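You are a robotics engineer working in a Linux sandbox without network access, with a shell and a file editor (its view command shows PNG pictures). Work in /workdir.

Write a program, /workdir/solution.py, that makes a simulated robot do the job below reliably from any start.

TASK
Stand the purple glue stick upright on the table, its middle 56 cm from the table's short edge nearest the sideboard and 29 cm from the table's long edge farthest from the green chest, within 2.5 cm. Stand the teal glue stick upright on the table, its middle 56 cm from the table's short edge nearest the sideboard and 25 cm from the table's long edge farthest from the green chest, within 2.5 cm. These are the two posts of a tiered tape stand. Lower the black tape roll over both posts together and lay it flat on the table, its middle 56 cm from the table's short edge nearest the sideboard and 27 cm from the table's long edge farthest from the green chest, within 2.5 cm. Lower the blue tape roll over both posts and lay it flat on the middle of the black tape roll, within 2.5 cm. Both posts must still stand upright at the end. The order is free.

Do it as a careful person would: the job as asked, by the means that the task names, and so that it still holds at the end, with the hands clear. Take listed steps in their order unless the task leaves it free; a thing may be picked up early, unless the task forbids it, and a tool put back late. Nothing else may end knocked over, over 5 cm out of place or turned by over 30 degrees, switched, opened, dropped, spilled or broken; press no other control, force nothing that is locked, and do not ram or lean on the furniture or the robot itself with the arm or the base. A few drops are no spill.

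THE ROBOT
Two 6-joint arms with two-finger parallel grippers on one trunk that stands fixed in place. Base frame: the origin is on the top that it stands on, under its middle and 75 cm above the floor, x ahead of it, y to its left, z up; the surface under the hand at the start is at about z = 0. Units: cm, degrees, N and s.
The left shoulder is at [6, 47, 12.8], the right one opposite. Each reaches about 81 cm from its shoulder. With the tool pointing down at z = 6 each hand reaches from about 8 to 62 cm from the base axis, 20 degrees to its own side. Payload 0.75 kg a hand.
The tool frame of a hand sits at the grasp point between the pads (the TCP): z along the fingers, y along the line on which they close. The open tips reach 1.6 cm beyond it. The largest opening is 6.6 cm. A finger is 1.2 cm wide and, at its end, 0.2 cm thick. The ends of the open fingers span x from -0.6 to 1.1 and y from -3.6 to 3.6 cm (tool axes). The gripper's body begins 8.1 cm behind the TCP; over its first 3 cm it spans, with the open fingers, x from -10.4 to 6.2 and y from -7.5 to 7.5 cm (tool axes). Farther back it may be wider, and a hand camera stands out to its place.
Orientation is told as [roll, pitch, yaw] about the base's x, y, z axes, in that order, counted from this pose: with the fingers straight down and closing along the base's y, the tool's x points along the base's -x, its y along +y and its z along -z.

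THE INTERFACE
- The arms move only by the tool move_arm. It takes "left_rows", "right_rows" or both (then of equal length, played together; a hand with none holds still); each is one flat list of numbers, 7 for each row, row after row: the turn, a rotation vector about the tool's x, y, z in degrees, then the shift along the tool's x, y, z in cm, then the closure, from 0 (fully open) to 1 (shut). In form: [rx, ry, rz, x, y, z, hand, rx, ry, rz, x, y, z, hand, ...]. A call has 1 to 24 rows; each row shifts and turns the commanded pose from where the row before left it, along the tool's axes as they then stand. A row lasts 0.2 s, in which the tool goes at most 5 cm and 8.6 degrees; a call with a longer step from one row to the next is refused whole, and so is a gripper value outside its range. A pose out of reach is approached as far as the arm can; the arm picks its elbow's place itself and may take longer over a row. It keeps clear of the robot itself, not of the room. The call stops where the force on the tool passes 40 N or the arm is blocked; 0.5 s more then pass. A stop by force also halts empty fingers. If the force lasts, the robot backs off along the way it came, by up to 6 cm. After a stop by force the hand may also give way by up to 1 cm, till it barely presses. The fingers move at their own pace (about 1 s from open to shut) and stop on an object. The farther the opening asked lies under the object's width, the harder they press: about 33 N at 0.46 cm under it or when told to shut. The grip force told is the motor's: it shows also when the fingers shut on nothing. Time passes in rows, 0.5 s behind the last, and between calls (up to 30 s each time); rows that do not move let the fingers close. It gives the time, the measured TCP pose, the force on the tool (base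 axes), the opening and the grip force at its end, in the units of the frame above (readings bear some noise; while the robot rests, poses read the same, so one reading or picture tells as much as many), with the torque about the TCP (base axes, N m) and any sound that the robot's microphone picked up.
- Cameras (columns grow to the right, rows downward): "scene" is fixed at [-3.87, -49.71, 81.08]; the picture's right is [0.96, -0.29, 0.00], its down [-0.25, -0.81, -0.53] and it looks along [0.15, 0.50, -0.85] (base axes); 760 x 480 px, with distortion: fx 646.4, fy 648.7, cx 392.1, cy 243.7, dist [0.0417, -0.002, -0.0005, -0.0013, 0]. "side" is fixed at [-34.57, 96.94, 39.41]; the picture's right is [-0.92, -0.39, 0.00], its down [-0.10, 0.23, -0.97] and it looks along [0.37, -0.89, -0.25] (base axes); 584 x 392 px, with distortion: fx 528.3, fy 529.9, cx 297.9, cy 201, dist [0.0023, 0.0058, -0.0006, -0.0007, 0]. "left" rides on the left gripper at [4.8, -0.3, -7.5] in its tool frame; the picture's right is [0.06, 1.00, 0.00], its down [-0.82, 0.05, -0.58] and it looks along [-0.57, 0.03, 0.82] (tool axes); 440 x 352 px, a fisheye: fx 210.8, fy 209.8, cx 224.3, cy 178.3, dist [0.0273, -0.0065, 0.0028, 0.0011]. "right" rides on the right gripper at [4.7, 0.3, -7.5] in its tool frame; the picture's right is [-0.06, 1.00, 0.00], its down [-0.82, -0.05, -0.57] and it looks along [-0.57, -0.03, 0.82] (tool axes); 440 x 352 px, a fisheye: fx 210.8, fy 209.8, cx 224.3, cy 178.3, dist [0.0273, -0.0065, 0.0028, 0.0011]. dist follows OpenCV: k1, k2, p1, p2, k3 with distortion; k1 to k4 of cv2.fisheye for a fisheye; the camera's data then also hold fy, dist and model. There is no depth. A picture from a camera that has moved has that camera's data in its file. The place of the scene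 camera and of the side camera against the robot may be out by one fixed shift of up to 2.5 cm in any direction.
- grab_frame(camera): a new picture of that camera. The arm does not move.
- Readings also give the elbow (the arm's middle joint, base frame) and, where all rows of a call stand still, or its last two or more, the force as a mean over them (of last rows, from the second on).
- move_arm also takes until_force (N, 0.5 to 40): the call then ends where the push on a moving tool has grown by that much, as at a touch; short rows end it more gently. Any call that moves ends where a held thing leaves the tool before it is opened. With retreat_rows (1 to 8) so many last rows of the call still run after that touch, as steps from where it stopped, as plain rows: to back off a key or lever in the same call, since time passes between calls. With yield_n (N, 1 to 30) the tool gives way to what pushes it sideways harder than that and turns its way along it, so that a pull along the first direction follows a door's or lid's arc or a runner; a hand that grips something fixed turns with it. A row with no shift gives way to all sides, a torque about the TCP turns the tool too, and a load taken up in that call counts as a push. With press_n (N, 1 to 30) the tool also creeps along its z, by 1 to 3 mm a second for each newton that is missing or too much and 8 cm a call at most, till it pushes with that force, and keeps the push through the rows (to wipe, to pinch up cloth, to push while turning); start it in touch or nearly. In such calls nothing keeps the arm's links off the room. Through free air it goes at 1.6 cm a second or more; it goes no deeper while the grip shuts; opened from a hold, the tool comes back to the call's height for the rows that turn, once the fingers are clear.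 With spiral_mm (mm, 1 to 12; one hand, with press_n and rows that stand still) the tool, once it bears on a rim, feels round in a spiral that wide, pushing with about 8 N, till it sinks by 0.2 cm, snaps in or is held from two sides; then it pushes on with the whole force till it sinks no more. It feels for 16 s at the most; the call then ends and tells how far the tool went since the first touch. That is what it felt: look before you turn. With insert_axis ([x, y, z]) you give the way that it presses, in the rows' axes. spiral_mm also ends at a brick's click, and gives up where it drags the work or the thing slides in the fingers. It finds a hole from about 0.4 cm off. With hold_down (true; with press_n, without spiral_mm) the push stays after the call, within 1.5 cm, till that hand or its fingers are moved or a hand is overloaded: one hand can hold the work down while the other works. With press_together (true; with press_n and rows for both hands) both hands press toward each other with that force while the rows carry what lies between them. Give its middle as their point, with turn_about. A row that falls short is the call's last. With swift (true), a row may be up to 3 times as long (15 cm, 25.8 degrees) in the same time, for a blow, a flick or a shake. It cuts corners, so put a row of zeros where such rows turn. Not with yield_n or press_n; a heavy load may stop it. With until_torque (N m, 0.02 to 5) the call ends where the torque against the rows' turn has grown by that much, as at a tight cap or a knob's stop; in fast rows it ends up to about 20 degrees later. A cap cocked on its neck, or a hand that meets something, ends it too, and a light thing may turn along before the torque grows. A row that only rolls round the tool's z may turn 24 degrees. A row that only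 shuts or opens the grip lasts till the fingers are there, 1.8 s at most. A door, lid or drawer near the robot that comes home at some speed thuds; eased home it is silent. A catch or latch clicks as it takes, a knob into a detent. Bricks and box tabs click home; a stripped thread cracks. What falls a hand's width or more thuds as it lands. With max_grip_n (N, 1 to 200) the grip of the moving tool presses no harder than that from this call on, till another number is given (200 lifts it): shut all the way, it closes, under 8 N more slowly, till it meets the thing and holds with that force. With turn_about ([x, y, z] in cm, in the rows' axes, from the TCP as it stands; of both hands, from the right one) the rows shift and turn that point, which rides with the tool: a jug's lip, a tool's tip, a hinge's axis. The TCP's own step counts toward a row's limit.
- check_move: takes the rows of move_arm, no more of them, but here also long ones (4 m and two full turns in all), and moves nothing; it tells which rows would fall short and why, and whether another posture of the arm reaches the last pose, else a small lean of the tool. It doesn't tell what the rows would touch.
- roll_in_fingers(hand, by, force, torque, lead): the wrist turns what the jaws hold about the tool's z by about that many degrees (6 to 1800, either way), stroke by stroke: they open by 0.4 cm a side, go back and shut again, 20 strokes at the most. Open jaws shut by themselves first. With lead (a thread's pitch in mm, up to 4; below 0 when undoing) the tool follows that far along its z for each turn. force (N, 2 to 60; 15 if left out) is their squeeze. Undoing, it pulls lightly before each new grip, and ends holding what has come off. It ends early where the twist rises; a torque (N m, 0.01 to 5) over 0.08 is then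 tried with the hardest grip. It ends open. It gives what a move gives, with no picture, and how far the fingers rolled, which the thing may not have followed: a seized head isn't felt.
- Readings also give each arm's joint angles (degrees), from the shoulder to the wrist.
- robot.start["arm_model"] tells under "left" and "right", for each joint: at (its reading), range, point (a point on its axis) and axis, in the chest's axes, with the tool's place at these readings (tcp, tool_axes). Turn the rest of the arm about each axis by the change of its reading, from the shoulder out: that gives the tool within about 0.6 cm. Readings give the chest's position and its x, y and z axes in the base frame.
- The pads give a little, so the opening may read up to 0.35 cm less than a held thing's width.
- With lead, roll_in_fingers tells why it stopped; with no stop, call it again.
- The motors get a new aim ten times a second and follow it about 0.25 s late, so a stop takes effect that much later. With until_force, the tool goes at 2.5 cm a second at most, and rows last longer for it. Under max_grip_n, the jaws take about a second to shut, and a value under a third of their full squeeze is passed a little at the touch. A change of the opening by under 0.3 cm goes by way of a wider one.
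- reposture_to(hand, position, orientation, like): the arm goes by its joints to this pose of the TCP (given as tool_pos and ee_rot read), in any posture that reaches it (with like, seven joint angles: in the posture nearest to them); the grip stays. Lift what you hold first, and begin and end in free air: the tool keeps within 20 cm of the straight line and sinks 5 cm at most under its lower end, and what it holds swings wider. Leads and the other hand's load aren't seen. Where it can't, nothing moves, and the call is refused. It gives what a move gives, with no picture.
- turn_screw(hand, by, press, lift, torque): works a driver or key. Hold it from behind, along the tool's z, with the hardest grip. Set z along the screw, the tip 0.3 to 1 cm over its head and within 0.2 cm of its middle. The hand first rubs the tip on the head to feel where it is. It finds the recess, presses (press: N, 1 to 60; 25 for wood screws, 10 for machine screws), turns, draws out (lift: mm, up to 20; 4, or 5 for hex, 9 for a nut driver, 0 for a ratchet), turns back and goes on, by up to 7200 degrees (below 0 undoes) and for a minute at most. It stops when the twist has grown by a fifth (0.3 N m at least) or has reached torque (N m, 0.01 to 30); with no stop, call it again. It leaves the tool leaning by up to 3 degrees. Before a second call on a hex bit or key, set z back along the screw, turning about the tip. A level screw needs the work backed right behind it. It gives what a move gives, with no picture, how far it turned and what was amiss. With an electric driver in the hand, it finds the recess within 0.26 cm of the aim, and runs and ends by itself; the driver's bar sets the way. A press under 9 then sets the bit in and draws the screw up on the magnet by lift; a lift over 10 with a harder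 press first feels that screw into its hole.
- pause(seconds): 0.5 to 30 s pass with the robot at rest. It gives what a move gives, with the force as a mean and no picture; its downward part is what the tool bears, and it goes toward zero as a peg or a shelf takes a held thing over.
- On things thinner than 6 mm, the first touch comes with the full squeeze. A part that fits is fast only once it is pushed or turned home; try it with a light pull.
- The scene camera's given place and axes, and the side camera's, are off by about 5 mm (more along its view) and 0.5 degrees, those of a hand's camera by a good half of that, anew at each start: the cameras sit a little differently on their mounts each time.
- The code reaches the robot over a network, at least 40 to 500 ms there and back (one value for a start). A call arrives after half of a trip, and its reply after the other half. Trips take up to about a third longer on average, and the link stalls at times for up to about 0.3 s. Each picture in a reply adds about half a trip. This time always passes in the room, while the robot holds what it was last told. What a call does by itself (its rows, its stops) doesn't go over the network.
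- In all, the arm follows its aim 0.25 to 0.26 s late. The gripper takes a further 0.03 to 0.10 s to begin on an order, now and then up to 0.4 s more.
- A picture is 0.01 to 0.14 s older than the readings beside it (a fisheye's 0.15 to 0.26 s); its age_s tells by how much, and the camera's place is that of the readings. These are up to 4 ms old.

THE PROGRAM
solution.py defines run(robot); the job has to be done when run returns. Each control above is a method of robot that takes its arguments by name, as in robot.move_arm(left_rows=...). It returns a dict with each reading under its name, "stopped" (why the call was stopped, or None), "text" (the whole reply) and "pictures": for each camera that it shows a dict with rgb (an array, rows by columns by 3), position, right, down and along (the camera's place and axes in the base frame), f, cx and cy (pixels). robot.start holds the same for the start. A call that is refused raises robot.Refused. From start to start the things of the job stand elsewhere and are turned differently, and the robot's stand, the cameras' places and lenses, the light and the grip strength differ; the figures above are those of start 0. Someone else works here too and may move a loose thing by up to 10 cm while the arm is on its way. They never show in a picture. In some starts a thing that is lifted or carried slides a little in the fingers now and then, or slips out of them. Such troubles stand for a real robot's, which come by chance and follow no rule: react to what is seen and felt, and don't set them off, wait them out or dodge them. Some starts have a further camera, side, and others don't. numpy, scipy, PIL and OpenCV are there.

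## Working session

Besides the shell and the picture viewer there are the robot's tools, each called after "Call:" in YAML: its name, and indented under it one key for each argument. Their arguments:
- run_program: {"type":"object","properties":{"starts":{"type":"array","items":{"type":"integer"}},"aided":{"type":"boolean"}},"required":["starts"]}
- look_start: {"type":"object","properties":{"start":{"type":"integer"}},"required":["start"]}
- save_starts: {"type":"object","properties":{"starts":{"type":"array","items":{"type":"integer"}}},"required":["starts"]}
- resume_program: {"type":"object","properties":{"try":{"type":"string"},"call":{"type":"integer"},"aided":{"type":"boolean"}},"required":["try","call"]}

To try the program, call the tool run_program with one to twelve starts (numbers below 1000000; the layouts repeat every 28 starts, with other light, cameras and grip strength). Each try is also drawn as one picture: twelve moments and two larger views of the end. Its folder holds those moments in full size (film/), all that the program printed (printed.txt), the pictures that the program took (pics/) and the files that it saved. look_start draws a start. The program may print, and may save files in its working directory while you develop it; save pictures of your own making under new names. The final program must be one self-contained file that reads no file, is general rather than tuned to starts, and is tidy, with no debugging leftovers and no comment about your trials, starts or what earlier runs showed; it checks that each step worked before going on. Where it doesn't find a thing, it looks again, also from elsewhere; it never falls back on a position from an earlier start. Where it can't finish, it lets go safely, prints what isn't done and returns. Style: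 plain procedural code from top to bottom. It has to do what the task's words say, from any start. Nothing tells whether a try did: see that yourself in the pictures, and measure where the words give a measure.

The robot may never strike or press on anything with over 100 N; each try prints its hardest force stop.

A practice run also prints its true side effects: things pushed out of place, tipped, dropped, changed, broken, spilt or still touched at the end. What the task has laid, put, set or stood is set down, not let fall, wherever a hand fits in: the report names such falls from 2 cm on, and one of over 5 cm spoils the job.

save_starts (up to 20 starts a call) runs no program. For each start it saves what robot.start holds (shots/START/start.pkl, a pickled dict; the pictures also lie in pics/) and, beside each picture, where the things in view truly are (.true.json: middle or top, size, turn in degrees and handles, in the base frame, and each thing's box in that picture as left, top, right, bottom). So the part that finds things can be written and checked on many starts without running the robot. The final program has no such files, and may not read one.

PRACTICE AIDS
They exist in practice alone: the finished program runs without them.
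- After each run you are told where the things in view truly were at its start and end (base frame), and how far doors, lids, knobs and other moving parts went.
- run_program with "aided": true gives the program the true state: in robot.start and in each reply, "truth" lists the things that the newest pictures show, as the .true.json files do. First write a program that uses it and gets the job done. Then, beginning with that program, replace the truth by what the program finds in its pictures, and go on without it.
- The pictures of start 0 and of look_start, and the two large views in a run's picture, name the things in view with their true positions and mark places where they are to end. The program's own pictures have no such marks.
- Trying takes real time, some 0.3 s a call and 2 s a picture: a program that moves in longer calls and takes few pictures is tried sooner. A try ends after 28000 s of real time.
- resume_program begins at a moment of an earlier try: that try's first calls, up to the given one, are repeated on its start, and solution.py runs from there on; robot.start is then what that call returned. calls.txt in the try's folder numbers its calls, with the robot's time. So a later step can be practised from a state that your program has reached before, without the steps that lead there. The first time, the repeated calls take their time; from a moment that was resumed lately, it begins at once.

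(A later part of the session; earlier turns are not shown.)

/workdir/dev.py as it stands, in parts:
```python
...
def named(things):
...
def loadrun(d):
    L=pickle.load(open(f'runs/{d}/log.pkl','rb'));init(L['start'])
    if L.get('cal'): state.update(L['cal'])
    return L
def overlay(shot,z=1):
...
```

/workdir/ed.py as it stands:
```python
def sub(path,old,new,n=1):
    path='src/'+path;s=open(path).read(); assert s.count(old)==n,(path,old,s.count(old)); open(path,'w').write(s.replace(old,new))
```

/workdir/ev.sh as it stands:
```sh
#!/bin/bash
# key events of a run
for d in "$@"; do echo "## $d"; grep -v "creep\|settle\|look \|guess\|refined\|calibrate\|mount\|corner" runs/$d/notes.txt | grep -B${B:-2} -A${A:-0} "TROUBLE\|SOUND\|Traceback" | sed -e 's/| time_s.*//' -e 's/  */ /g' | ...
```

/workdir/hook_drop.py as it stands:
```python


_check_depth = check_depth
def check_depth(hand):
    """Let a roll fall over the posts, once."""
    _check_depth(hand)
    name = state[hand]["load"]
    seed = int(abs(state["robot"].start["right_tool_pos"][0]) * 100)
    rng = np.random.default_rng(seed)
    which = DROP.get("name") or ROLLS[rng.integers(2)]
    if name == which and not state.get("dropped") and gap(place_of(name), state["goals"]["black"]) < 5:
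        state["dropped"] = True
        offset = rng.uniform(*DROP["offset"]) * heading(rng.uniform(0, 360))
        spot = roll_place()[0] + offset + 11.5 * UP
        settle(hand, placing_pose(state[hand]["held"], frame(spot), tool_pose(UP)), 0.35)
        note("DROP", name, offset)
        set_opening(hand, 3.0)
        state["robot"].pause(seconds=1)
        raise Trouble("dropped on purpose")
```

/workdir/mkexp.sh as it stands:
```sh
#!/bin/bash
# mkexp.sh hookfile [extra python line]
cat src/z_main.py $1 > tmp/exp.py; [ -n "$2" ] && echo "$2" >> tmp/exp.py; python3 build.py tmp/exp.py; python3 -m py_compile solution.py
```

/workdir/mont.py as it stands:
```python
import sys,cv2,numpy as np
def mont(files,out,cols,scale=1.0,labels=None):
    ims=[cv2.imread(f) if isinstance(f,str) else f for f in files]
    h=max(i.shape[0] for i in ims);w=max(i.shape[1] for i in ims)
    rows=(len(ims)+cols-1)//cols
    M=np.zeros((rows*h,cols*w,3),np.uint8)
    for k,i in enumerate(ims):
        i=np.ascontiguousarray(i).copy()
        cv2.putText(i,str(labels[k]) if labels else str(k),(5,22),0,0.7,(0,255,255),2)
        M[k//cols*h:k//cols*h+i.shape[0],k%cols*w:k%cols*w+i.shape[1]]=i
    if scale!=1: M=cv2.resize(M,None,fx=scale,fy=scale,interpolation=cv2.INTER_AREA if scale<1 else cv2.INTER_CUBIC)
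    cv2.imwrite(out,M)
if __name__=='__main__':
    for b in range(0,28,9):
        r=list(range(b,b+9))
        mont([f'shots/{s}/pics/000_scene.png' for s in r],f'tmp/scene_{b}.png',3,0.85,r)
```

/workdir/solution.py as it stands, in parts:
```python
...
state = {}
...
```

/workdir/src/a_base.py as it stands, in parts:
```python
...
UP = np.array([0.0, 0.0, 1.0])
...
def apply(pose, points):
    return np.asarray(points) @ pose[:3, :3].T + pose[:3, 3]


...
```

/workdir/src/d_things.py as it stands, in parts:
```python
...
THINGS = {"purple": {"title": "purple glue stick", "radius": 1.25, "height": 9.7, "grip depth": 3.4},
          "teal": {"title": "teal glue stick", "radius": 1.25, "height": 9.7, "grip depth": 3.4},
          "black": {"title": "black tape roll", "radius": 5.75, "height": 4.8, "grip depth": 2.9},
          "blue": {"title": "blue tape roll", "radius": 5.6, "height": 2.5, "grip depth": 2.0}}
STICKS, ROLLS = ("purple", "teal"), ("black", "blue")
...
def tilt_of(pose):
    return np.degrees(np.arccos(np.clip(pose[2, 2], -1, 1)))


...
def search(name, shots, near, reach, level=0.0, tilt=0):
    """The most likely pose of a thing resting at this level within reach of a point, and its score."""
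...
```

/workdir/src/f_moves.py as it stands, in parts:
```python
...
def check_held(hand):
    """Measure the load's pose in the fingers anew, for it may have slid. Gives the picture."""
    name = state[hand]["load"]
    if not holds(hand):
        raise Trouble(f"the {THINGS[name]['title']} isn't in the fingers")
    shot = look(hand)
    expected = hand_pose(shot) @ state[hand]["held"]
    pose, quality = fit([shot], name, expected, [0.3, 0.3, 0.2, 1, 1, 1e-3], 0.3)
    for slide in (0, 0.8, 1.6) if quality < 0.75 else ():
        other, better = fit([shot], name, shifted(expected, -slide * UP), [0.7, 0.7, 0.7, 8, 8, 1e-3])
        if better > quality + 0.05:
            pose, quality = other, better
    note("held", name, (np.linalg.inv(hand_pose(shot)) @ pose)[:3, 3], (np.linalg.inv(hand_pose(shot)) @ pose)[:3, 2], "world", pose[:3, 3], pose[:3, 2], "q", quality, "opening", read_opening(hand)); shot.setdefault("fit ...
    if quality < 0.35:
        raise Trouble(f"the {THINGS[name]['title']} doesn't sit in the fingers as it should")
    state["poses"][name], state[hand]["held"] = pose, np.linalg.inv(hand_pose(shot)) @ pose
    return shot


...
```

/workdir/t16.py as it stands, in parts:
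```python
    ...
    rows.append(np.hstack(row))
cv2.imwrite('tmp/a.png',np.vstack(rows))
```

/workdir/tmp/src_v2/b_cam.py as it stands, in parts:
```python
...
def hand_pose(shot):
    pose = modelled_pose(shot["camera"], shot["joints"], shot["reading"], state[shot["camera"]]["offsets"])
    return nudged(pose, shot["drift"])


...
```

Call:
run_program:
  starts: [11,12,13]
  aided: true

```text
start 11: the program ran to its end; ended at 590 s after 420 calls; force stops 0; side effects: none; picture: runs/012_start11/film.png
truly, at the start (base frame, cm): glue stick middle [28.3, -10.6, 4.9], turned -37.0 degrees; work table top [32.6, 14.2, 0.0], turned 90.0 degrees; glue stick middle [13.7, 6.0, 4.9], turned -115.0 degrees; duct tape middle [13.5, -30.1, 2.4], turned 159.0 degrees; masking tape middle [2.8, 21.3, 1.3], turned 77.0 degrees; rubber stamp middle [37.0, -13.0, 3.9], turned 100.0 degrees; wooden stick middle [48.8, 2.1, 7.0], turned 158.0 degrees; tub lid middle [32.0, 21.8, 7.4], turned 83.0 degrees; fruit bread pack middle [46.9, 2.7, 3.0], turned -135.0 degrees; ice cream tub middle [32.0, 21.8, 3.8], turned 83.0 degrees; cake pack middle [46.1, 14.7, 3.1], turned 150.0 degrees; ink pad middle [35.0, -24.0, 0.8], turned 90.0 degrees; wooden bowl middle [54.0, 9.8, 3.1], turned 90.0 degrees; wafer pack middle [54.8, 8.0, 2.0], turned 155.0 degrees; drink sachet middle [55.9, 18.6, 4.8], turned 89.0 degrees; index card middle [41.0, -38.0, 0.1], turned 178.0 degrees
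truly, at the end (base frame, cm): glue stick middle [18.5, -6.5, 4.9], turned -170.0 degrees; work table top [32.6, 14.2, 0.0], turned 90.0 degrees; glue stick middle [15.4, -6.5, 4.9], turned 60.0 degrees; duct tape middle [17.1, -5.4, 2.4], turned 162.0 degrees; masking tape middle [16.9, -5.5, 6.1], turned 76.0 degrees; pressed-flat bag blank middle [50.4, 41.1, 1.2], its own corners [[60.0, 39.8, 1.7], [47.6, 50.3, 1.0], [40.9, 42.5, 0.5], [53.3, 31.9, 1.1]], 100% lying open; pressed-flat bag blank middle [52.6, 40.8, 1.5], its own corners [[61.8, 37.9, 1.9], [51.3, 50.4, 1.5], [43.5, 43.8, 0.9], [53.9, 31.3, 1.4]], 100% lying open; top blank of the fanned pile middle [54.8, 42.6, 1.9], its own corners [[62.2, 37.6, 2.1], [53.7, 49.8, 1.9], [54.2, 51.8, 2.0], [63.4, 38.4, 2.2]], 52% lying open; pressed-flat bag blank middle [55.2, 42.3, 1.8], its own corners [[64.2, 38.9, 2.0], [54.4, 51.9, 1.8], [46.2, 45.7, 1.3], [56.0, 32.7, 1.6]], 100% lying open; pressed-flat bag blank middle [55.4, 40.9, 1.6], its own corners [[64.6, 38.1, 1.8], [54.0, 50.4, 1.6], [46.2, 43.7, 1.0], [56.8, 31.4, 1.3]], 100% lying open; index card middle [41.0, -38.0, 0.1], turned 178.0 degrees; plain paper slip middle [32.8, 41.6, 0.1], its own corners [[39.0, 34.8, 0.1], [41.1, 45.6, 0.1], [26.6, 48.4, 0.1], [24.5, 37.6, 0.1]], 100% lying open; clear plastic bag middle [31.7, 41.4, 0.8], its own corners [[38.5, 31.3, 0.0], [40.5, 50.2, 0.0], [19.9, 50.8, 0.2], [18.2, 34.5, 0.2]], 100% lying open; plain paper slip middle [31.7, 41.8, 0.1], its own corners [[38.2, 35.3, 0.1], [39.8, 46.2, 0.1], [25.1, 48.3, 0.1], [23.6, 37.4, 0.1]], 100% lying open; pressed-flat bag blank middle [57.2, 40.9, 1.3], its own corners [[66.7, 39.1, 1.4], [54.7, 50.2, 1.4], [47.8, 42.6, 0.8], [59.7, 31.5, 1.0]], 100%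 lying open; plain paper slip middle [30.6, 42.0, 0.0], its own corners [[37.5, 35.9, 0.0], [38.4, 46.8, 0.1], [23.7, 48.1, 0.0], [22.7, 37.2, 0.0]], 100% lying open
truly, parts that move: kitchen scale tare button slides from 0 (shut) to 2 (open) mm: -0 at the start, -0 to -0 on the way, -0 at the end; stapler arm turns from 0 (shut) to 9 (open) degrees: -0 at the start, -0 to -0 on the way, -0 at the end
Looking again: toppled on purpose
The tape stand is built.

start 12: the program ran to its end; ended at 1048 s after 702 calls; force stops 0; side effects: none; picture: runs/012_start12/film.png
truly, at the start (base frame, cm): glue stick middle [28.8, -12.8, 4.9], turned 120.0 degrees; work table top [32.6, 14.2, 0.0], turned 90.0 degrees; glue stick middle [23.0, -5.4, 4.9], turned 176.0 degrees; duct tape middle [4.3, -21.9, 2.4], turned -131.0 degrees; masking tape middle [8.6, 15.1, 1.3], turned 147.0 degrees; rubber stamp middle [37.0, -13.0, 3.9], turned 100.0 degrees; wooden stick middle [48.8, 2.1, 7.0], turned 158.0 degrees; fruit bread pack middle [46.9, 2.7, 3.0], turned -135.0 degrees; tub lid middle [32.0, 21.8, 7.4], turned 83.0 degrees; index card middle [41.0, -38.0, 0.1], turned 178.0 degrees; packing box middle [26.0, -49.0, 2.5], turned 92.0 degrees; cake pack middle [46.1, 14.7, 3.1], turned 150.0 degrees; ice cream tub middle [32.0, 21.8, 3.8], turned 83.0 degrees; ink pad middle [35.0, -24.0, 0.8], turned 90.0 degrees; wooden bowl middle [54.0, 9.8, 3.1], turned 90.0 degrees; wafer pack middle [54.8, 8.0, 2.0], turned 155.0 degrees
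truly, at the end (base frame, cm): glue stick middle [18.5, -6.5, 4.9], turned 75.0 degrees; work table top [32.6, 14.2, 0.0], turned 90.0 degrees; glue stick middle [15.4, -6.5, 4.9], turned 66.0 degrees; duct tape middle [16.9, -5.3, 2.4], turned -133.0 degrees; masking tape middle [17.1, -5.4, 6.1], turned 148.0 degrees; pressed-flat bag blank middle [50.5, 41.1, 1.2], its own corners [[60.0, 39.7, 1.7], [47.6, 50.3, 1.0], [40.9, 42.4, 0.5], [53.3, 31.9, 1.1]], 100% lying open; pressed-flat bag blank middle [52.6, 40.8, 1.5], its own corners [[61.8, 37.9, 1.9], [51.3, 50.4, 1.5], [43.5, 43.8, 0.9], [53.9, 31.3, 1.4]], 100% lying open; top blank of the fanned pile middle [54.8, 42.6, 1.9], its own corners [[62.3, 37.5, 2.1], [53.8, 49.8, 1.9], [54.2, 51.8, 2.0], [63.4, 38.3, 2.2]], 52% lying open; pressed-flat bag blank middle [55.2, 42.3, 1.8], its own corners [[64.3, 38.9, 2.0], [54.5, 51.9, 1.8], [46.2, 45.7, 1.3], [56.0, 32.7, 1.6]], 100% lying open; pressed-flat bag blank middle [55.4, 40.9, 1.6], its own corners [[64.6, 38.1, 1.8], [54.0, 50.4, 1.6], [46.2, 43.7, 1.0], [56.8, 31.3, 1.3]], 100% lying open; index card middle [41.0, -38.0, 0.1], turned 178.0 degrees; pressed-flat bag blank middle [56.0, 41.5, 1.4], its own corners [[65.5, 39.7, 1.6], [53.6, 50.8, 1.4], [46.6, 43.3, 0.8], [58.4, 32.2, 1.2]], 100% lying open; pressed-flat bag blank middle [57.2, 40.8, 1.3], its own corners [[66.7, 39.1, 1.4], [54.8, 50.1, 1.4], [47.8, 42.6, 0.8], [59.7, 31.5, 1.0]], 100% lying open; plain paper slip middle [32.8, 41.6, 0.1], its own corners [[39.0, 34.8, 0.1], [41.1, 45.6, 0.1], [26.6, 48.4, 0.1], [24.5, 37.6, 0.1]], 100% lying open; clear plastic bag middle [31.7, 41.4, 0.8], its own corners [[38.5, 31.2, 0.0], [40.5, 50.2, 0.0], [20.0, 50.7, 0.2], [18.3, 34.5, 0.2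]], 100% lying open; plain paper slip middle [31.7, 41.8, 0.1], its own corners [[38.3, 35.3, 0.1], [39.8, 46.2, 0.1], [25.1, 48.3, 0.1], [23.6, 37.4, 0.1]], 100% lying open
truly, parts that move: kitchen scale tare button slides from 0 (shut) to 2 (open) mm: -0 at the start, -0 to -0 on the way, -0 at the end
Looking again: toppled on purpose
Looking again: the purple glue stick isn't where it was
Looking again: the purple glue stick doesn't sit in the fingers as it should
Looking again: the purple glue stick isn't where it was
Looking again: the teal glue stick isn't where it was
Looking again: the teal glue stick isn't where it was
The tape stand is built.

start 13: the program ran to its end; ended at 676 s after 469 calls; force stops 1, the hardest at 40 N; side effects: none; picture: runs/012_start13/film.png
truly, at the start (base frame, cm): glue stick middle [25.4, -14.8, 4.9], turned 64.0 degrees; work table top [32.6, 14.2, 0.0], turned 90.0 degrees; glue stick middle [23.5, -2.4, 4.9], turned -10.0 degrees; duct tape middle [12.5, -17.7, 2.4], turned -34.0 degrees; masking tape middle [8.6, 17.4, 1.3], turned -61.0 degrees; wooden stick middle [48.8, 2.1, 7.0], turned 158.0 degrees; fruit bread pack middle [46.9, 2.7, 3.0], turned -135.0 degrees; tub lid middle [32.0, 21.8, 7.4], turned 83.0 degrees; cake pack middle [46.1, 14.7, 3.1], turned 150.0 degrees; rubber stamp middle [37.0, -13.0, 3.9], turned 100.0 degrees; index card middle [41.0, -38.0, 0.1], turned 178.0 degrees; ice cream tub middle [32.0, 21.8, 3.8], turned 83.0 degrees; ink pad middle [35.0, -24.0, 0.8], turned 90.0 degrees; wooden bowl middle [54.0, 9.8, 3.1], turned 90.0 degrees; wafer pack middle [54.8, 8.0, 2.0], turned 155.0 degrees; packing box middle [26.0, -49.0, 2.5], turned 92.0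 degrees
truly, at the end (base frame, cm): glue stick middle [18.6, -6.4, 4.9], turned 50.0 degrees; work table top [32.6, 14.2, 0.0], turned 90.0 degrees; glue stick middle [15.8, -6.4, 4.9], turned 158.0 degrees; duct tape middle [17.4, -5.1, 2.4], turned -17.0 degrees; masking tape middle [17.3, -5.4, 6.1], turned -33.0 degrees; pressed-flat bag blank middle [50.5, 41.1, 1.2], its own corners [[60.0, 39.7, 1.7], [47.6, 50.3, 1.0], [40.9, 42.4, 0.5], [53.3, 31.9, 1.1]], 100% lying open; pressed-flat bag blank middle [52.6, 40.8, 1.5], its own corners [[61.8, 37.9, 1.9], [51.3, 50.4, 1.5], [43.5, 43.8, 0.9], [53.9, 31.3, 1.4]], 100% lying open; top blank of the fanned pile middle [54.8, 42.6, 1.9], its own corners [[62.3, 37.5, 2.1], [53.8, 49.8, 1.9], [54.2, 51.8, 2.0], [63.4, 38.3, 2.2]], 52% lying open; pressed-flat bag blank middle [55.2, 42.3, 1.8], its own corners [[64.3, 38.9, 2.0], [54.5, 51.9, 1.8], [46.2, 45.7, 1.3], [56.0, 32.7, 1.6]], 100% lying open; index card middle [41.0, -38.0, 0.1], turned 178.0 degrees; pressed-flat bag blank middle [55.4, 40.9, 1.6], its own corners [[64.6, 38.1, 1.8], [54.0, 50.4, 1.6], [46.2, 43.7, 1.0], [56.8, 31.3, 1.3]], 100% lying open; clear plastic bag middle [31.7, 41.4, 0.8], its own corners [[38.5, 31.2, 0.0], [40.5, 50.2, 0.0], [20.0, 50.7, 0.2], [18.3, 34.5, 0.2]], 100% lying open; plain paper slip middle [32.8, 41.6, 0.1], its own corners [[39.0, 34.8, 0.1], [41.1, 45.6, 0.1], [26.6, 48.4, 0.1], [24.5, 37.6, 0.1]], 100% lying open; pressed-flat bag blank middle [56.0, 41.5, 1.4], its own corners [[65.5, 39.7, 1.6], [53.6, 50.8, 1.4], [46.6, 43.3, 0.8], [58.4, 32.2, 1.2]], 100% lying open; plain paper slip middle [31.7, 41.8, 0.1], its own corners [[38.3, 35.3, 0.1], [39.8, 46.2, 0.1], [25.1, 48.3, 0.1], [23.6, 37.4, 0.1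]], 100% lying open; plain paper slip middle [30.6, 42.0, 0.0], its own corners [[37.5, 35.9, 0.0], [38.4, 46.8, 0.1], [23.7, 48.1, 0.0], [22.7, 37.2, 0.0]], 100% lying open
truly, parts that move: kitchen scale tare button slides from 0 (shut) to 2 (open) mm: -0 at the start, -0 to -0 on the way, -0 at the end
Looking again: toppled on purpose
Looking again: stopped in row 1 (right hand): the force on the tool passed its limit at 40 N (the readings are from after the stop)
The tape stand is built.
```

```bash
cd /workdir; B=7 ./ev.sh 012_start12 | cut -c1-200 | tail -48; awk -F'[][ ]' '/STOPPED/{s=NR} {L[NR]=$0} END{for(i=s-9;i<=s+1;i++) print L[i]}' runs/012_start13/notes.txt | cut -c1-200; grep -h "plan " runs/012_start1[23]/notes.txt | cut -c1-170
```

```text
[82 t=133.3] TOPPLE teal [22.17 -2.1 0.8 ] -68.6 1
[83 t=136.8] travel [ 0.16 0. 0.24 0.14 -0.58 0.41] length 1.03 stretch 0.
[93 t=149.4] TROUBLE toppled on purpose
--
[144 t=245.3] travel [ 0. 0.03 0.02 -0.36 0.03 -0.4 ] length 2.06 stretch 0.
[145 t=245.3] truth ('g', 20.5, -26.9, 14.5, 85)
[145 t=245.3] held purple [ 5.28 -0.06 0.75] [-0.98 0.02 0.22] world [ 21.81 -29.52 14.48] [-0.41 0.9 -0.13] q 0.63 opening 2.35
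[154 t=254.4] truth ('g', 20.7, -27.1, 2.8, 77)
[154 t=254.4] held purple [5.3 0.07 0.85] [-0.98 -0.03 0.2 ] world [ 21.86 -29.82 2.36] [-0.35 0.94 0.02] q 0.56 opening 2.35
[163 t=264.3] truth ('g', 20.6, -27.0, 1.3, 90)
[163 t=264.3] confirm purple [ 21.85 -29.62 1.25] moved 0.11 q 0.45
[163 t=264.3] TROUBLE the purple glue stick isn't where it was
--
[213 t=357.8] travel [-0.13 -0.03 -0.12 -0.45 0.3 -0.49] length 7.98 stretch 0.
[214 t=357.8] truth ('g', 21.7, -31.4, 16.5, 2)
[214 t=357.8] held purple [ 6.54 -0.01 2.33] [-0.99 0.02 -0.15] world [ 21.76 -31.6 12.02] [ 0.08 -0.02 1. ] q 0.52 opening 2.39
[223 t=366.3] truth ('g', 21.6, -31.5, 5.6, 6)
[223 t=366.3] held purple [ 6.54 -0.01 2.33] [-0.99 0.02 -0.15] world [ 22.1 -31.77 1.23] [0. 0. 1.] q 0. opening 2.39
[228 t=372.6] detour [np.float64(7.697654852423565), np.float64(6.538666531468513), np.float64(4.9689555892588295), np.float64(3.9043853639650656), np.float64(3.287153977997873), np.float64(
[233 t=381.9] travel [ 0.04 0.03 0.05 0.25 -0.31 0.63] length 7.37 stretch 0.
[252 t=400.4] TROUBLE the purple glue stick doesn't sit in the fingers as it should
--
[302 t=488.9] travel [-0.14 -0.07 0.11 -0.24 0.34 -0.53] length 8.81 stretch 0.
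[303 t=488.9] truth ('g', 21.9, -31.7, 17.0, 3)
[303 t=488.9] held purple [4.95 0.48 6.97] [-0.79 -0.01 -0.61] world [ 24.91 -33.5 12.06] [-0.13 0.12 0.98] q 0.62 opening 2.37
[312 t=498.3] truth ('g', 19.7, -30.3, 6.6, 13)
[312 t=498.3] held purple [4.97 0.5 7.02] [-0.79 -0.02 -0.61] world [ 22.16 -31.66 1.11] [-0. -0.01 1. ] q 0.6 opening 2.33
[319 t=505.7] truth ('g', 18.8, -29.7, 4.9, 0)
[319 t=505.7] confirm purple [ 22.7 -31.62 0. ] moved 0.63 q 0.1
[319 t=505.7] TROUBLE the purple glue stick isn't where it was
--
[370 t=603.6] travel [-0.08 0.01 -0.04 -0.03 0.03 -0.02] length 8.66 stretch 1.57
[371 t=603.6] truth ('g', 34.0, -3.7, 14.3, 85)
[371 t=603.6] held teal [ 5.4 -0.1 1.19] [-0.99 0. 0.14] world [36.76 -2.55 13.6 ] [-0.92 -0.39 -0.04] q 0.57 opening 2.32
[380 t=612.4] truth ('g', 34.4, -3.6, 3.3, 82)
[380 t=612.4] held teal [ 5.31 -0.08 0.84] [-0.98 0. 0.19] world [37.07 -2.49 2.9 ] [-0.93 -0.37 -0.04] q 0.57 opening 2.32
[390 t=623.2] truth ('g', 34.6, -3.9, 1.3, 90)
[390 t=623.2] confirm teal [37.34 -2.79 1.25] moved 0.41 q 0.5
[390 t=623.2] TROUBLE the teal glue stick isn't where it was
--
[418 t=676.1] scenes 2
[418 t=676.1] ==== step purple [18.49 -6.63 0. ]
[418 t=676.1] plan teal right cost 2.12 grip [32.27 -4.76 2.18] [ 6.69 -34.57 21.2 ] end [31.68 -6.27 7.41] [-79.75 5.65 153.2 ] axis [0. 0. 1.]
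[420 t=692.3] travel [ 0.02 -0.49 -0.51 -0.95 0.1 -0.05] length 44.22 stretch 0.
[422 t=693.3] confirm teal [39.29 -2.01 1.25] moved 0.14 q 0.92
[427 t=697.8] truth ('g', 26.8, -2.6, 1.3, 90)
[427 t=697.8] confirm teal [40.14 -3.13 1.25] moved 1.41 q 0.11
[431 t=703.0] TROUBLE the teal glue stick isn't where it was
[150 t=255.5]   creep 5.76 [-0.01  0.03  0.01  0.05  0.   -0.12] [2.9, 4.6, 5.9]
[151 t=256.5]   creep 4.44 [ 0.02 -0.1   0.04  0.03 -0.03 -0.22] [2.2, 4.0, 5.6]
[152 t=257.6]   creep 3.13 [-0.   -0.01  0.22  0.2   0.22 -0.18] [1.2, 3.9, 6.9]
[153 t=257.6]     truth ('g', 32.3, -6.5, 2.7, 93)
[153 t=257.6] look 36 right 23 drift [-0.01 -0.15  0.12 -0.06 -0.5  -0.22] at [31.46 -4.67  3.44]
[153 t=257.6] held purple [7.1  0.09 0.63] [-1.   -0.01  0.01] world [ 35.46 -10.53   2.79] [-0.57  0.82 -0.01] q 0.72 opening 2.35
[154 t=259.1]   creep 2.83 [-0.03  0.01 -0.16 -0.35  0.01  0.02] [1.8, 4.2, 7.5]
[155 t=260.0]   creep 2.21 [ 0.    0.07  0.32  0.01  0.05 -0.09] [1.8, 4.5, 13.1]
[156 t=260.9]   creep 1.6 [ 0.08  0.18  0.88  0.91 -0.13 -0.11] [4.1, 6.8, 23.8]
[157 t=260.9] STOPPED stopped in row 1 (right hand): the force on the tool passed its limit at 40 N (the readings are from after the stop); the commanded pose is now the measured one | time_s: 261.8; 
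[157 t=261.8] TROUBLE stopped in row 1 (right hand): the force on the tool passed its limit at 40 N (the readings are from after the stop)
[33 t=45.4] plan purple right cost 0. grip [ 29.07 -12.71   7.9 ] [-0. -0.  0.] end [ 29.07 -12.71   7.9 ] [-0. -0.  0.] axis [-0.  0.  1.]
[63 t=112.4] plan teal right cost 0. grip [23.23 -5.36  7.9 ] [-0. -0.  0.] end [23.23 -5.36  7.9 ] [-0. -0.  0.] axis [-0.  0.  1.]
[120 t=196.3] plan purple right cost 6. grip [ 18.88 -22.64   1.95] [-34.31  22.77 108.81] end [ 19.35 -25.57   7.74] [ 10.96 -54.25  21.06] axis [0. 0. 1.]
[120 t=196.3] plan purple right cost 2.75 grip [ 18.08 -25.68   2.25] [  0.     0.   -67.15] end [ 19.09 -23.13   2.25] [  0.    -0.   112.85] axis [-0.39  0.92 -0.  ]
[190 t=312.9] plan purple right cost 4.94 grip [ 19.63 -24.6    2.16] [-14.92   9.67 113.36] end [ 21.36 -31.06   7.45] [-23.44 -72.39 -30.55] axis [0. 0. 1.]
[278 t=448.2] plan purple right cost 5.31 grip [ 19.92 -24.68   2.07] [-24.52  16.33 110.62] end [ 21.45 -31.1    7.6 ] [-21.14 -62.58 -33.18] axis [0. 0. 1.]
[346 t=554.5] plan teal right cost 2.12 grip [30.22 -5.24  2.18] [  6.6  -34.58  20.94] end [31.68 -4.16  7.41] [-79.64   5.83 152.98] axis [0. 0. 1.]
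[346 t=554.5] plan teal right cost 1.76 grip [25.27 -9.48  2.25] [  0.     0.   -68.38] end [30.42 -5.17  2.25] [  -0.     -0.   -158.38] axis [-0.93 -0.37 -0.  ]
[418 t=676.1] plan teal right cost 2.12 grip [32.27 -4.76  2.18] [  6.69 -34.57  21.2 ] end [31.68 -6.27  7.41] [-79.75   5.65 153.2 ] axis [0. 0. 1.]
[457 t=749.8] plan teal right cost 2.06 grip [24.32 -2.37  2.18] [ -1.32 -34.98  -4.2 ] end [29.66 -6.8   7.41] [  72.22   16.45 -138.74] axis [0. 0. 1.]
[499 t=818.4] plan purple right cost 0.03 grip [ 19.13 -29.66   7.9 ] [-0. -0.  0.] end [18.69 -6.63  7.9 ] [0. 0. 0.] axis [0. 0. 1.]
[539 t=864.1] plan teal right cost 0. grip [30.83 -6.12  7.9 ] [0. 0. 0.] end [15.67 -6.53  7.9 ] [0. 0. 0.] axis [0. 0. 1.]
[578 t=901.2] plan black right cost 0. grip [  4.61 -17.18   3.5 ] [-0.  0.  0.] end [17.16 -0.57  3.5 ] [-0.  0.  0.] axis [0. 0. 1.]
[628 t=948.9] plan blue left cost 0.2 grip [ 8.73 19.72  2.1 ] [0. 0. 0.] end [17.23 -0.73  6.9 ] [0. 0. 0.] axis [0. 0. 1.]
[33 t=48.5] plan purple right cost 0. grip [ 26.01 -14.63   7.9 ] [-0. -0.  0.] end [ 26.01 -14.63   7.9 ] [-0. -0.  0.] axis [-0.  0.  1.]
[63 t=113.3] plan teal right cost 0.03 grip [24.11 -2.25  7.9 ] [-0. -0.  0.] end [24.11 -2.25  7.9 ] [-0. -0.  0.] axis [-0.  0.  1.]
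[121 t=200.2] plan purple left cost 3.07 grip [31.03 -4.14  2.07] [-27.14  14.19 122.44] end [31.86 -6.05  7.6 ] [-14.28 -63.9  -22.42] axis [0. 0. 1.]
[121 t=200.2] plan purple right cost 1.62 grip [30.11 -8.85  2.25] [  0.    0.  -10.2] end [31.26 -4.47  2.25] [  0.    0.  124.8] axis [-0.57  0.82 -0.  ]
[186 t=316.8] plan purple left cost 4.73 grip [31.16 -3.7   2.68] [-26.83  14.46 121.04] end [31.78 -8.09  7.46] [-17.35 -73.32 -22.72] axis [0. 0. 1.]
[229 t=385.7] plan teal right cost 2.02 grip [21.67 -2.    2.18] [ 15.74 -32.58  49.91] end [27.48  0.04  7.41] [-79.61   5.87 152.94] axis [0. 0. 1.]
[272 t=440.6] plan purple right cost 0. grip [33.  -8.8  7.9] [-0. -0.  0.] end [19.03 -6.34  7.9 ] [-0. -0.  0.] axis [0. 0. 1.]
[312 t=488.3] plan teal right cost 0.74 grip [28.66 -0.02  7.9 ] [-0. -0.  0.] end [16.19 -6.28  7.9 ] [-0. -0.  0.] axis [0. 0. 1.]
[351 t=529.3] plan black right cost 0.22 grip [ 14.35 -12.99   3.5 ] [ -0.   0. -15.] end [17.78 -0.28  3.5 ] [ 0. -0.  0.] axis [0. 0. 1.]
[398 t=576.1] plan blue left cost 0.52 grip [11.54 21.48  2.1 ] [  0.   0. -30.] end [17.86 -0.3   6.9 ] [-0.  0.  0.] axis [0. 0. 1.]
```

```bash
cd /workdir && awk -F'[][ ]' '$2>=278 && $2<=312' runs/012_start12/notes.txt | grep -v "creep\|travel\|settle" | cut -c1-170; cat > t21.py <<'E'
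# overlays of given keep indices
import sys
from dev import *
L=loadrun(sys.argv[1]);K=L['keep']
ims=[overlay(K[int(k)]) for k in sys.argv[2:]]
for im,k in zip(ims,sys.argv[2:]): cv2.putText(im,k,(5,20),0,0.7,(0,255,0),2)
while len(ims)%3: ims.append(ims[0]*0)
cv2.imwrite('tmp/a.png',np.vstack([np.hstack(ims[i:i+3]) for i in range(0,len(ims),3)]))
E
grep -B1 "held purple" runs/012_start12/notes.txt | grep -o "look [0-9]*" | tr '\n' ' '
```

```text
[278 t=448.2] scenes 2
[278 t=448.2]   refined blue [ 8.53 15.03  0.  ] [0. 0. 1.] 0.87
[278 t=448.2]   refined black [  4.41 -21.94   0.  ] [0. 0. 1.] 0.87
[278 t=448.2]   refined purple [ 22.85 -31.69   1.25] [-0.39  0.92  0.  ] 0.94
[278 t=448.2]   refined teal [22.62 -2.85  1.25] [ 0.37 -0.93  0.  ] 0.8
[278 t=448.2] ==== step purple [18.49 -6.63  0.  ]
[278 t=448.2] plan purple right cost 5.31 grip [ 19.92 -24.68   2.07] [-24.52  16.33 110.62] end [ 21.45 -31.1    7.6 ] [-21.14 -62.58 -33.18] axis [0. 0. 1.]
[283 t=465.9] look 67 right 98 drift [-0.11  0.14  0.23 -0.02  0.08 -0.18] at [ 18.74 -21.47   9.87]
[283 t=465.9] confirm purple [ 22.84 -31.62   1.25] moved 0.08 q 0.83
[288 t=470.3] look 68 right 57 drift [-0.18  0.06 -0.01  0.09 -0.09  0.05] at [ 19.2  -23.3    5.05]
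[288 t=470.3] confirm purple [ 22.82 -31.63   1.25] moved 0.02 q 0.79
[292 t=473.8] look 69 right 30 drift [-0.17  0.05 -0.05  0.07 -0.07 -0.  ] at [ 19.94 -24.66   2.05]
[292 t=473.8] confirm purple [ 22.85 -31.82   1.25] moved 0.19 q 0.8
[294 t=475.3] look 70 right 20 drift [-0.14  0.04 -0.07  0.08 -0.11  0.02] at [ 19.99 -24.8    1.91]
[294 t=475.3] held purple [6.51 0.07 3.9 ] [-0.89 -0.02 -0.46] world [ 22.84 -31.79   1.14] [-0.37  0.93  0.04] q 0.85 opening 2.37
[300 t=481.9]     truth ('g', 21.0, -27.1, 13.5, 90)
[300 t=481.9] look 71 right 120 drift [-0.09  0.04 -0.11 -0.01 -0.08  0.01] at [ 20.03 -24.69  14.02]
[300 t=481.9] held purple [6.52 0.06 3.87] [-0.89 -0.01 -0.46] world [ 22.91 -31.67  13.28] [-0.38  0.93  0.04] q 0.78 opening 2.37
[303 t=488.9]     truth ('g', 21.9, -31.7, 17.0, 3)
[303 t=488.9] look 72 right 0 drift [-0.09  0.04 -0.11 -0.01 -0.08  0.01] at [ 21.65 -31.38  19.68]
[303 t=488.9] held purple [4.95 0.48 6.97] [-0.79 -0.01 -0.61] world [ 24.91 -33.5   12.06] [-0.13  0.12  0.98] q 0.62 opening 2.37
[312 t=498.3]     truth ('g', 19.7, -30.3, 6.6, 13)
[312 t=498.3] look 73 right 0 drift [-0.09  0.04 -0.11 -0.01 -0.08  0.01] at [ 19.94 -30.48   9.36]
[312 t=498.3] held purple [4.97 0.5  7.02] [-0.79 -0.02 -0.61] world [ 22.16 -31.66   1.11] [-0.   -0.01  1.  ] q 0.6 opening 2.33
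look 14 look 33 look 34 look 35 look 36 look 52 look 53 look 54 look 55 look 70 look 71 look 72 look 73 look 129 look 130 look 131 look 132 
```

```bash
cd /workdir && python3 t21.py 012_start12 33 34 35 52 54 55 70 72 73
```

```text
(no output)
```

View /workdir/tmp/a.png

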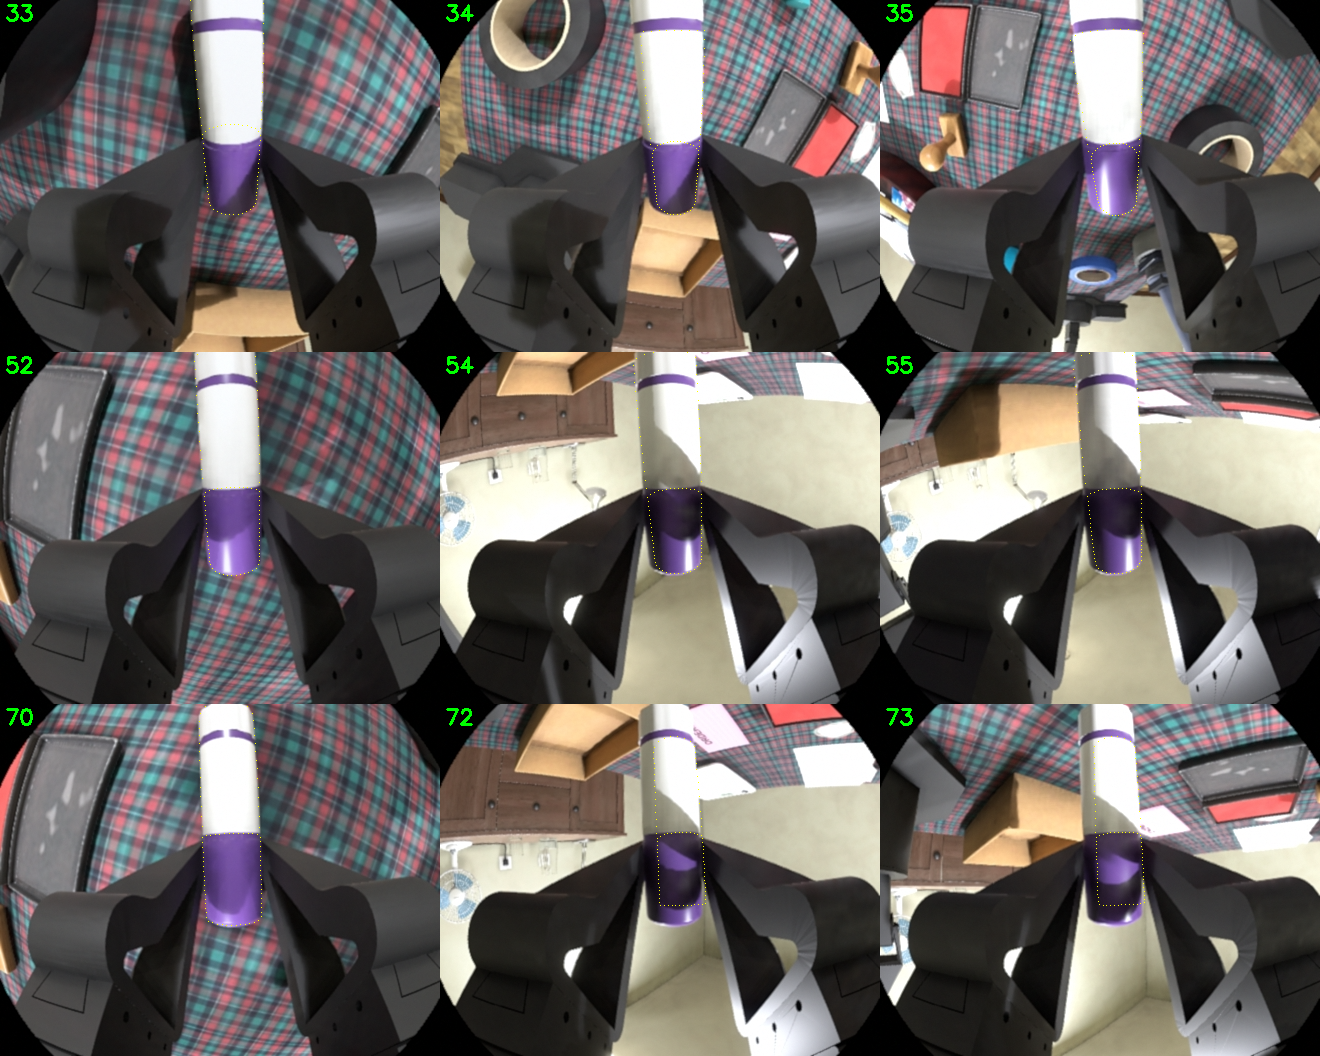

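```bash
cd /workdir && cat > t22.py <<'E'
# errors of held fits against truth
import sys,re
from dev import *
rows=[]
for d in sorted(sum([glob.glob(f'runs/{p}*') for p in sys.argv[1:]],[])):
    d=d[5:];L=loadrun(d);K=L['keep'];k=None
    for l in open(f'runs/{d}/notes.txt'):
        m=re.search(r'\] look (\d+)',l)
        if m:k=int(m.group(1))
        m=re.search(r'\] held (\w+) .* q ([\d.]+)',l)
        if m and K[k].get('truth'):
            n=m.group(1);P=[p for a,p in K[k]['fits'] if a==n][0];T=named(K[k]['truth']);mid=apply(P,THINGS[n]['height']/2*UP)
            c=T['sticks'] if n in STICKS else [T[n]] if n in T else []
            if not c: continue
            t=min(c,key=lambda t:np.linalg.norm(t['centre']-mid));e=mid-t['centre']
            cross=abs((np.linalg.inv(hand_pose(K[k]))@P)[2,2])<0.9
            rows.append(('cross' if cross else n,*e,tilt_of(P)-t['tilt'],float(m.group(2)),d,k))
for n in (*THINGS,'cross'):
    R=[r for r in rows if r[0]==n]
    if not R: continue
    A=np.array([r[1:6] for r in R]);print(n,len(R),'mean',A.mean(0),'sd',A.std(0),'qmin',A[:,4].min())
    if n!='cross':
      for r in R:
        if np.linalg.norm(np.array(r[1:4])-np.median(A[:,:3],0))>0.55 or abs(r[4])>3: print('    ',np.array(r[1:6]),*r[6:])
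E
python3 t22.py 010 011 012
```

```text
purple 46 mean [ 0.01 -0.1  -0.06  0.1   0.89] sd [0.28 0.14 0.13 0.61 0.06] qmin 0.71
     [-0.6  -0.26  0.08  0.61  0.94] 010_start5 14
     [-0.58 -0.17  0.02  0.61  0.88] 010_start5 15
     [-0.43 -0.49  0.13  0.29  0.98] 010_start5 16
     [-0.56 -0.21  0.17  0.07  0.89] 010_start5 17
     [ 0.62 -0.25  0.2  -0.35  0.86] 010_start8 16
teal 46 mean [ 0.02 -0.07 -0.08  0.1   0.88] sd [0.27 0.12 0.11 0.46 0.06] qmin 0.74
     [ 0.54 -0.05  0.14  0.38  0.98] 010_start27 24
     [ 0.47  0.15 -0.3  -0.7   0.81] 012_start13 75
     [ 0.51  0.2  -0.04  0.37  0.89] 012_start13 77
black 58 mean [-0.05 -0.09  0.13  0.17  0.86] sd [0.33 0.2  0.13 1.03 0.08] qmin 0.61
     [-0.03 -0.25  0.21  3.15  0.64] 010_start22 32
     [-0.49 -0.9   0.33  0.19  0.91] 010_start27 40
     [-0.56 -0.15  0.01  0.61  0.95] 010_start27 56
     [-0.45 -0.84  0.32 -0.22  0.87] 010_start27 57
     [-0.48 -0.32  0.29  1.67  0.87] 010_start27 72
     [-0.53 -0.1  -0.03  0.54  0.89] 010_start27 73
     [-0.76 -0.16  0.11  0.09  0.85] 010_start5 30
     [-0.63 -0.06  0.15  0.18  0.84] 010_start5 31
     [-0.52 -0.11  0.28  0.17  0.92] 010_start5 35
     [0.06 0.41 0.68 4.05 0.67] 011_start11 174
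blue 57 mean [ 0.04 -0.06  0.07  0.1   0.92] sd [0.3  0.12 0.07 0.42 0.04] qmin 0.68
     [-0.7   0.23  0.16  0.79  0.92] 010_start5 55
     [-0.53 -0.05  0.18  0.3   0.91] 010_start5 58
cross 84 mean [ 0.06 -0.09 -0.05  0.05  0.8 ] sd [0.52 0.44 0.3  3.26 0.14] qmin 0.0
```

```bash
cd /workdir && python3 - <<'E'
from ed import sub
sub('f_moves.py','''    expected = hand_pose(shot) @ state[hand]["held"]
    pose, quality''','''    expected = hand_pose(shot) @ state[hand]["held"]
    if abs(state[hand]["held"][2, 2]) < 0.8:  # a stick held crosswise shows too little depth to be measured
        return shot
    pose, quality''')
E
./mkexp.sh hook_drop.py 'DROP={"name":"black","offset":(0.0,0.4)}'; cp solution.py tmp/drop_a.py
```

```text
(no output)
```

Call:
run_program:
  starts: [15]
  aided: true

```text
start 15: the program ran to its end; ended at 434 s after 328 calls; force stops 0; side effects: packing tape was dropped, not set down; picture: runs/013_start15/film.png
truly, at the start (base frame, cm): glue stick middle [27.6, -7.8, 4.9], turned -172.0 degrees; work table top [32.6, 14.2, 0.0], turned 90.0 degrees; glue stick middle [21.5, 4.5, 4.9], turned -26.0 degrees; duct tape middle [12.8, -21.9, 2.4], turned 137.0 degrees; masking tape middle [14.1, 19.7, 1.3], turned 131.0 degrees; tub lid middle [32.0, 21.8, 7.4], turned 83.0 degrees; wooden stick middle [48.8, 2.1, 7.0], turned 158.0 degrees; cake pack middle [46.1, 14.7, 3.1], turned 150.0 degrees; ice cream tub middle [32.0, 21.8, 3.8], turned 83.0 degrees; fruit bread pack middle [46.9, 2.7, 3.0], turned -135.0 degrees; ink pad middle [35.0, -24.0, 0.8], turned 90.0 degrees; wooden bowl middle [54.0, 9.8, 3.1], turned 90.0 degrees; wafer pack middle [54.8, 8.0, 2.0], turned 155.0 degrees; index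 card middle [41.0, -38.0, 0.1], turned 178.0 degrees; drink sachet middle [55.9, 18.6, 4.8], turned 89.0 degrees; rubber stamp middle [37.0, -13.0, 3.9], turned 100.0 degrees
truly, at the end (base frame, cm): glue stick middle [18.3, -6.9, 4.9], turned -173.0 degrees; work table top [32.6, 14.2, 0.0], turned 90.0 degrees; glue stick middle [15.4, -6.9, 4.9], turned -26.0 degrees; duct tape middle [16.9, -5.7, 2.4], turned 135.0 degrees; masking tape middle [17.0, -6.0, 6.1], turned 142.0 degrees; pressed-flat bag blank middle [50.5, 41.1, 1.2], its own corners [[60.0, 39.7, 1.7], [47.6, 50.3, 1.0], [40.9, 42.4, 0.5], [53.3, 31.9, 1.1]], 100% lying open; pressed-flat bag blank middle [52.6, 40.8, 1.5], its own corners [[61.8, 37.9, 1.9], [51.3, 50.4, 1.5], [43.5, 43.8, 0.9], [53.9, 31.3, 1.4]], 100% lying open; top blank of the fanned pile middle [54.8, 42.6, 1.9], its own corners [[62.3, 37.5, 2.1], [53.8, 49.8, 1.9], [54.2, 51.8, 2.0], [63.4, 38.3, 2.2]], 52% lying open; pressed-flat bag blank middle [55.2, 42.3, 1.8], its own corners [[64.3, 38.9, 2.0], [54.5, 51.9, 1.8], [46.2, 45.7, 1.3], [56.0, 32.7, 1.6]], 100% lying open; pressed-flat bag blank middle [55.4, 40.9, 1.6], its own corners [[64.6, 38.1, 1.8], [54.0, 50.4, 1.6], [46.2, 43.7, 1.0], [56.8, 31.3, 1.3]], 100% lying open; index card middle [41.0, -38.0, 0.1], turned 178.0 degrees; pressed-flat bag blank middle [56.0, 41.5, 1.4], its own corners [[65.5, 39.7, 1.6], [53.6, 50.8, 1.4], [46.6, 43.3, 0.8], [58.4, 32.2, 1.2]], 100% lying open; plain paper slip middle [32.8, 41.6, 0.1], its own corners [[39.0, 34.8, 0.1], [41.1, 45.6, 0.1], [26.6, 48.4, 0.1], [24.5, 37.6, 0.1]], 100% lying open; clear plastic bag middle [31.7, 41.4, 0.8], its own corners [[38.5, 31.2, 0.0], [40.5, 50.2, 0.0], [20.0, 50.7, 0.2],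 [18.3, 34.5, 0.2]], 100% lying open; pressed-flat bag blank middle [57.2, 40.8, 1.3], its own corners [[66.7, 39.1, 1.4], [54.8, 50.1, 1.4], [47.8, 42.6, 0.8], [59.7, 31.5, 1.0]], 100% lying open; plain paper slip middle [31.7, 41.8, 0.1], its own corners [[38.3, 35.3, 0.1], [39.8, 46.2, 0.1], [25.1, 48.3, 0.1], [23.6, 37.4, 0.1]], 100% lying open
truly, parts that move: kitchen scale tare button slides from 0 (shut) to 2 (open) mm: -0 at the start, -0 to -0 on the way, -0 at the end
Looking again: dropped on purpose
The tape stand is built.
```

```bash
cd /workdir && awk '/DROP/{f=1} f' runs/013_start15/notes.txt | grep -v "creep\|look \|travel" | cut -c1-180 | head -50
```

```text
[182 t=234.4] DROP black [0.13 0.02 0.  ]
[183 t=234.4] SOUND ['heard: thud']
[185 t=237.8] TROUBLE dropped on purpose
[186 t=237.8]     truth ('d', 16.6, -5.4, 2.4, 0)
[190 t=244.7] survey 1
[212 t=286.1] scenes 2
[212 t=286.1]   refined blue [13.64 19.57  0.  ] [ 0. -0.  1.] 0.86
[212 t=286.1]   refined black [14.51 -6.16 11.98] [0.1  0.14 0.98] 0.23
[212 t=286.1]   guess black 12 {'level': 0} [16.36 -5.64  0.  ] 0.41
[212 t=286.1]   refined black [16.4  -5.54  0.  ] [-0.  0.  1.] 0.82
[212 t=286.1]   refined purple [18.13 -6.97  0.  ] [0. 0. 1.] 0.77
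[212 t=286.1]   refined teal [15.16 -7.01  0.  ] [0. 0. 1.] 0.79
[212 t=286.1] ==== step black [16.6  -5.84  0.  ]
[212 t=286.1] plan black right cost 3.94 grip [16.6  -0.77  3.5 ] [-0. -0.  0.] end [16.8  -1.07  3.5 ] [0. 0. 0.] axis [0. 0. 1.]
[216 t=301.5] confirm black [16.39 -5.51  0.  ] moved 0.04 q 0.98
[221 t=306.1] confirm black [16.39 -5.49  0.  ] moved 0.02 q 0.99
[225 t=309.3] confirm black [16.36 -5.52  0.  ] moved 0.04 q 0.91
[227 t=310.8]     truth ('d', 16.6, -5.6, 2.4, 0)
[227 t=310.8] held black [ 0.28 -4.84  3.44] [-0.01  0.01 -1.  ] world [16.28 -5.65  0.11] [0.01 0.01 1.  ] q 0.97 opening 1.74
[233 t=317.2]     truth ('d', 16.6, -5.5, 14.4, 0)
[233 t=317.2] held black [ 0.3  -4.8   3.39] [-0.01 -0.   -1.  ] world [16.39 -5.57 12.01] [ 0.01 -0.    1.  ] q 0.87 opening 1.71
[235 t=318.5]     truth ('d', 17.4, -5.3, 14.5, 1)
[235 t=318.5] held black [ 0.27 -4.75  3.46] [-0.01  0.   -1.  ] world [17.09 -5.47 12.36] [ 0.   -0.01  1.  ] q 0.87 opening 1.71
[235 t=318.5] confirm purple [18.11 -7.01  0.  ] moved 0.04 q 0.97
[237 t=319.9]     truth ('d', 14.7, -5.2, 14.0, 1)
[237 t=319.9] held black [ 0.35 -4.81  3.4 ] [-0.02 -0.   -1.  ] world [14.77 -5.18 11.57] [0. 0. 1.] q 0.85 opening 1.71
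[237 t=319.9] confirm teal [15.14 -6.93  0.  ] moved 0.08 q 0.81
[238 t=321.2]   settle [-0.1   0.02  0.03 -0.17  0.07 -0.1 ]
[243 t=324.6]     truth ('d', 16.7, -5.7, 10.9, 1)
[243 t=324.6] held black [ 0.3  -4.8   3.46] [-0.01  0.   -1.  ] world [16.46 -5.73  8.64] [-0.  0.  1.] q 0.85 opening 1.71
[249 t=330.1]     truth ('d', 16.8, -5.7, 3.4, 1)
[249 t=330.1] held black [ 0.31 -4.8   3.48] [-0.01  0.   -1.  ] world [16.58 -5.74  1.11] [0. 0. 1.] q 0.97 opening 1.71
[258 t=338.9]     truth ('d', 16.9, -5.7, 2.4, 0)
[258 t=338.9] confirm black [16.69 -5.75  0.  ] moved 0.04 q 0.96
[258 t=338.9] ==== step blue [16.68 -5.77  4.8 ]
[258 t=338.9] plan blue left cost 0.39 grip [15.05 24.06  2.1 ] [  0.   0. -15.] end [16.88 -1.07  6.9 ] [0. 0. 0.] axis [0. 0. 1.]
[263 t=349.4] confirm blue [13.61 19.63  0.  ] moved 0.06 q 1.
[268 t=353.9] confirm blue [13.61 19.61  0.  ] moved 0.02 q 0.99
[272 t=357.2] confirm blue [13.64 19.61  0.  ] moved 0.02 q 0.99
[274 t=358.7]     truth ('m', 13.9, 20.0, 1.3, 0)
[274 t=358.7] held blue [ 0.39 -4.54  1.9 ] [-0.    0.01 -1.  ] world [13.4  19.88  0.2 ] [0.   0.01 1.  ] q 0.93 opening 1.68
[280 t=365.4]     truth ('m', 13.9, 20.0, 13.0, 0)
[280 t=365.4] held blue [ 0.38 -4.55  1.87] [-0.    0.01 -1.  ] world [13.39 19.91 11.75] [-0.    0.01  1.  ] q 0.86 opening 1.68
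[282 t=368.2]     truth ('m', 17.9, -5.4, 12.7, 1)
[282 t=368.2] held blue [ 0.34 -4.56  1.9 ] [-0.01  0.   -1.  ] world [17.62 -5.1  11.64] [ 0.01 -0.    1.  ] q 0.93 opening 1.68
[282 t=368.2] confirm purple [18.15 -7.06  0.  ] moved 0.07 q 0.89
[284 t=369.7]     truth ('m', 14.6, -5.9, 12.9, 1)
[284 t=369.7] held blue [ 0.44 -4.49  1.9 ] [-0.01  0.   -1.  ] world [14.56 -5.93 11.64] [-0.01 -0.01  1.  ] q 0.93 opening 1.68
[284 t=369.7] confirm teal [15.16 -7.04  0.  ] moved 0.12 q 0.71
[285 t=371.5]   settle [ 0.13  0.15  0.18 -0.39  0.32  0.09]
```

```bash
cd /workdir
./mkexp.sh hook_drop.py 'DROP={"offset":(2.0,3.5)}'
```

```text
(no output)
```

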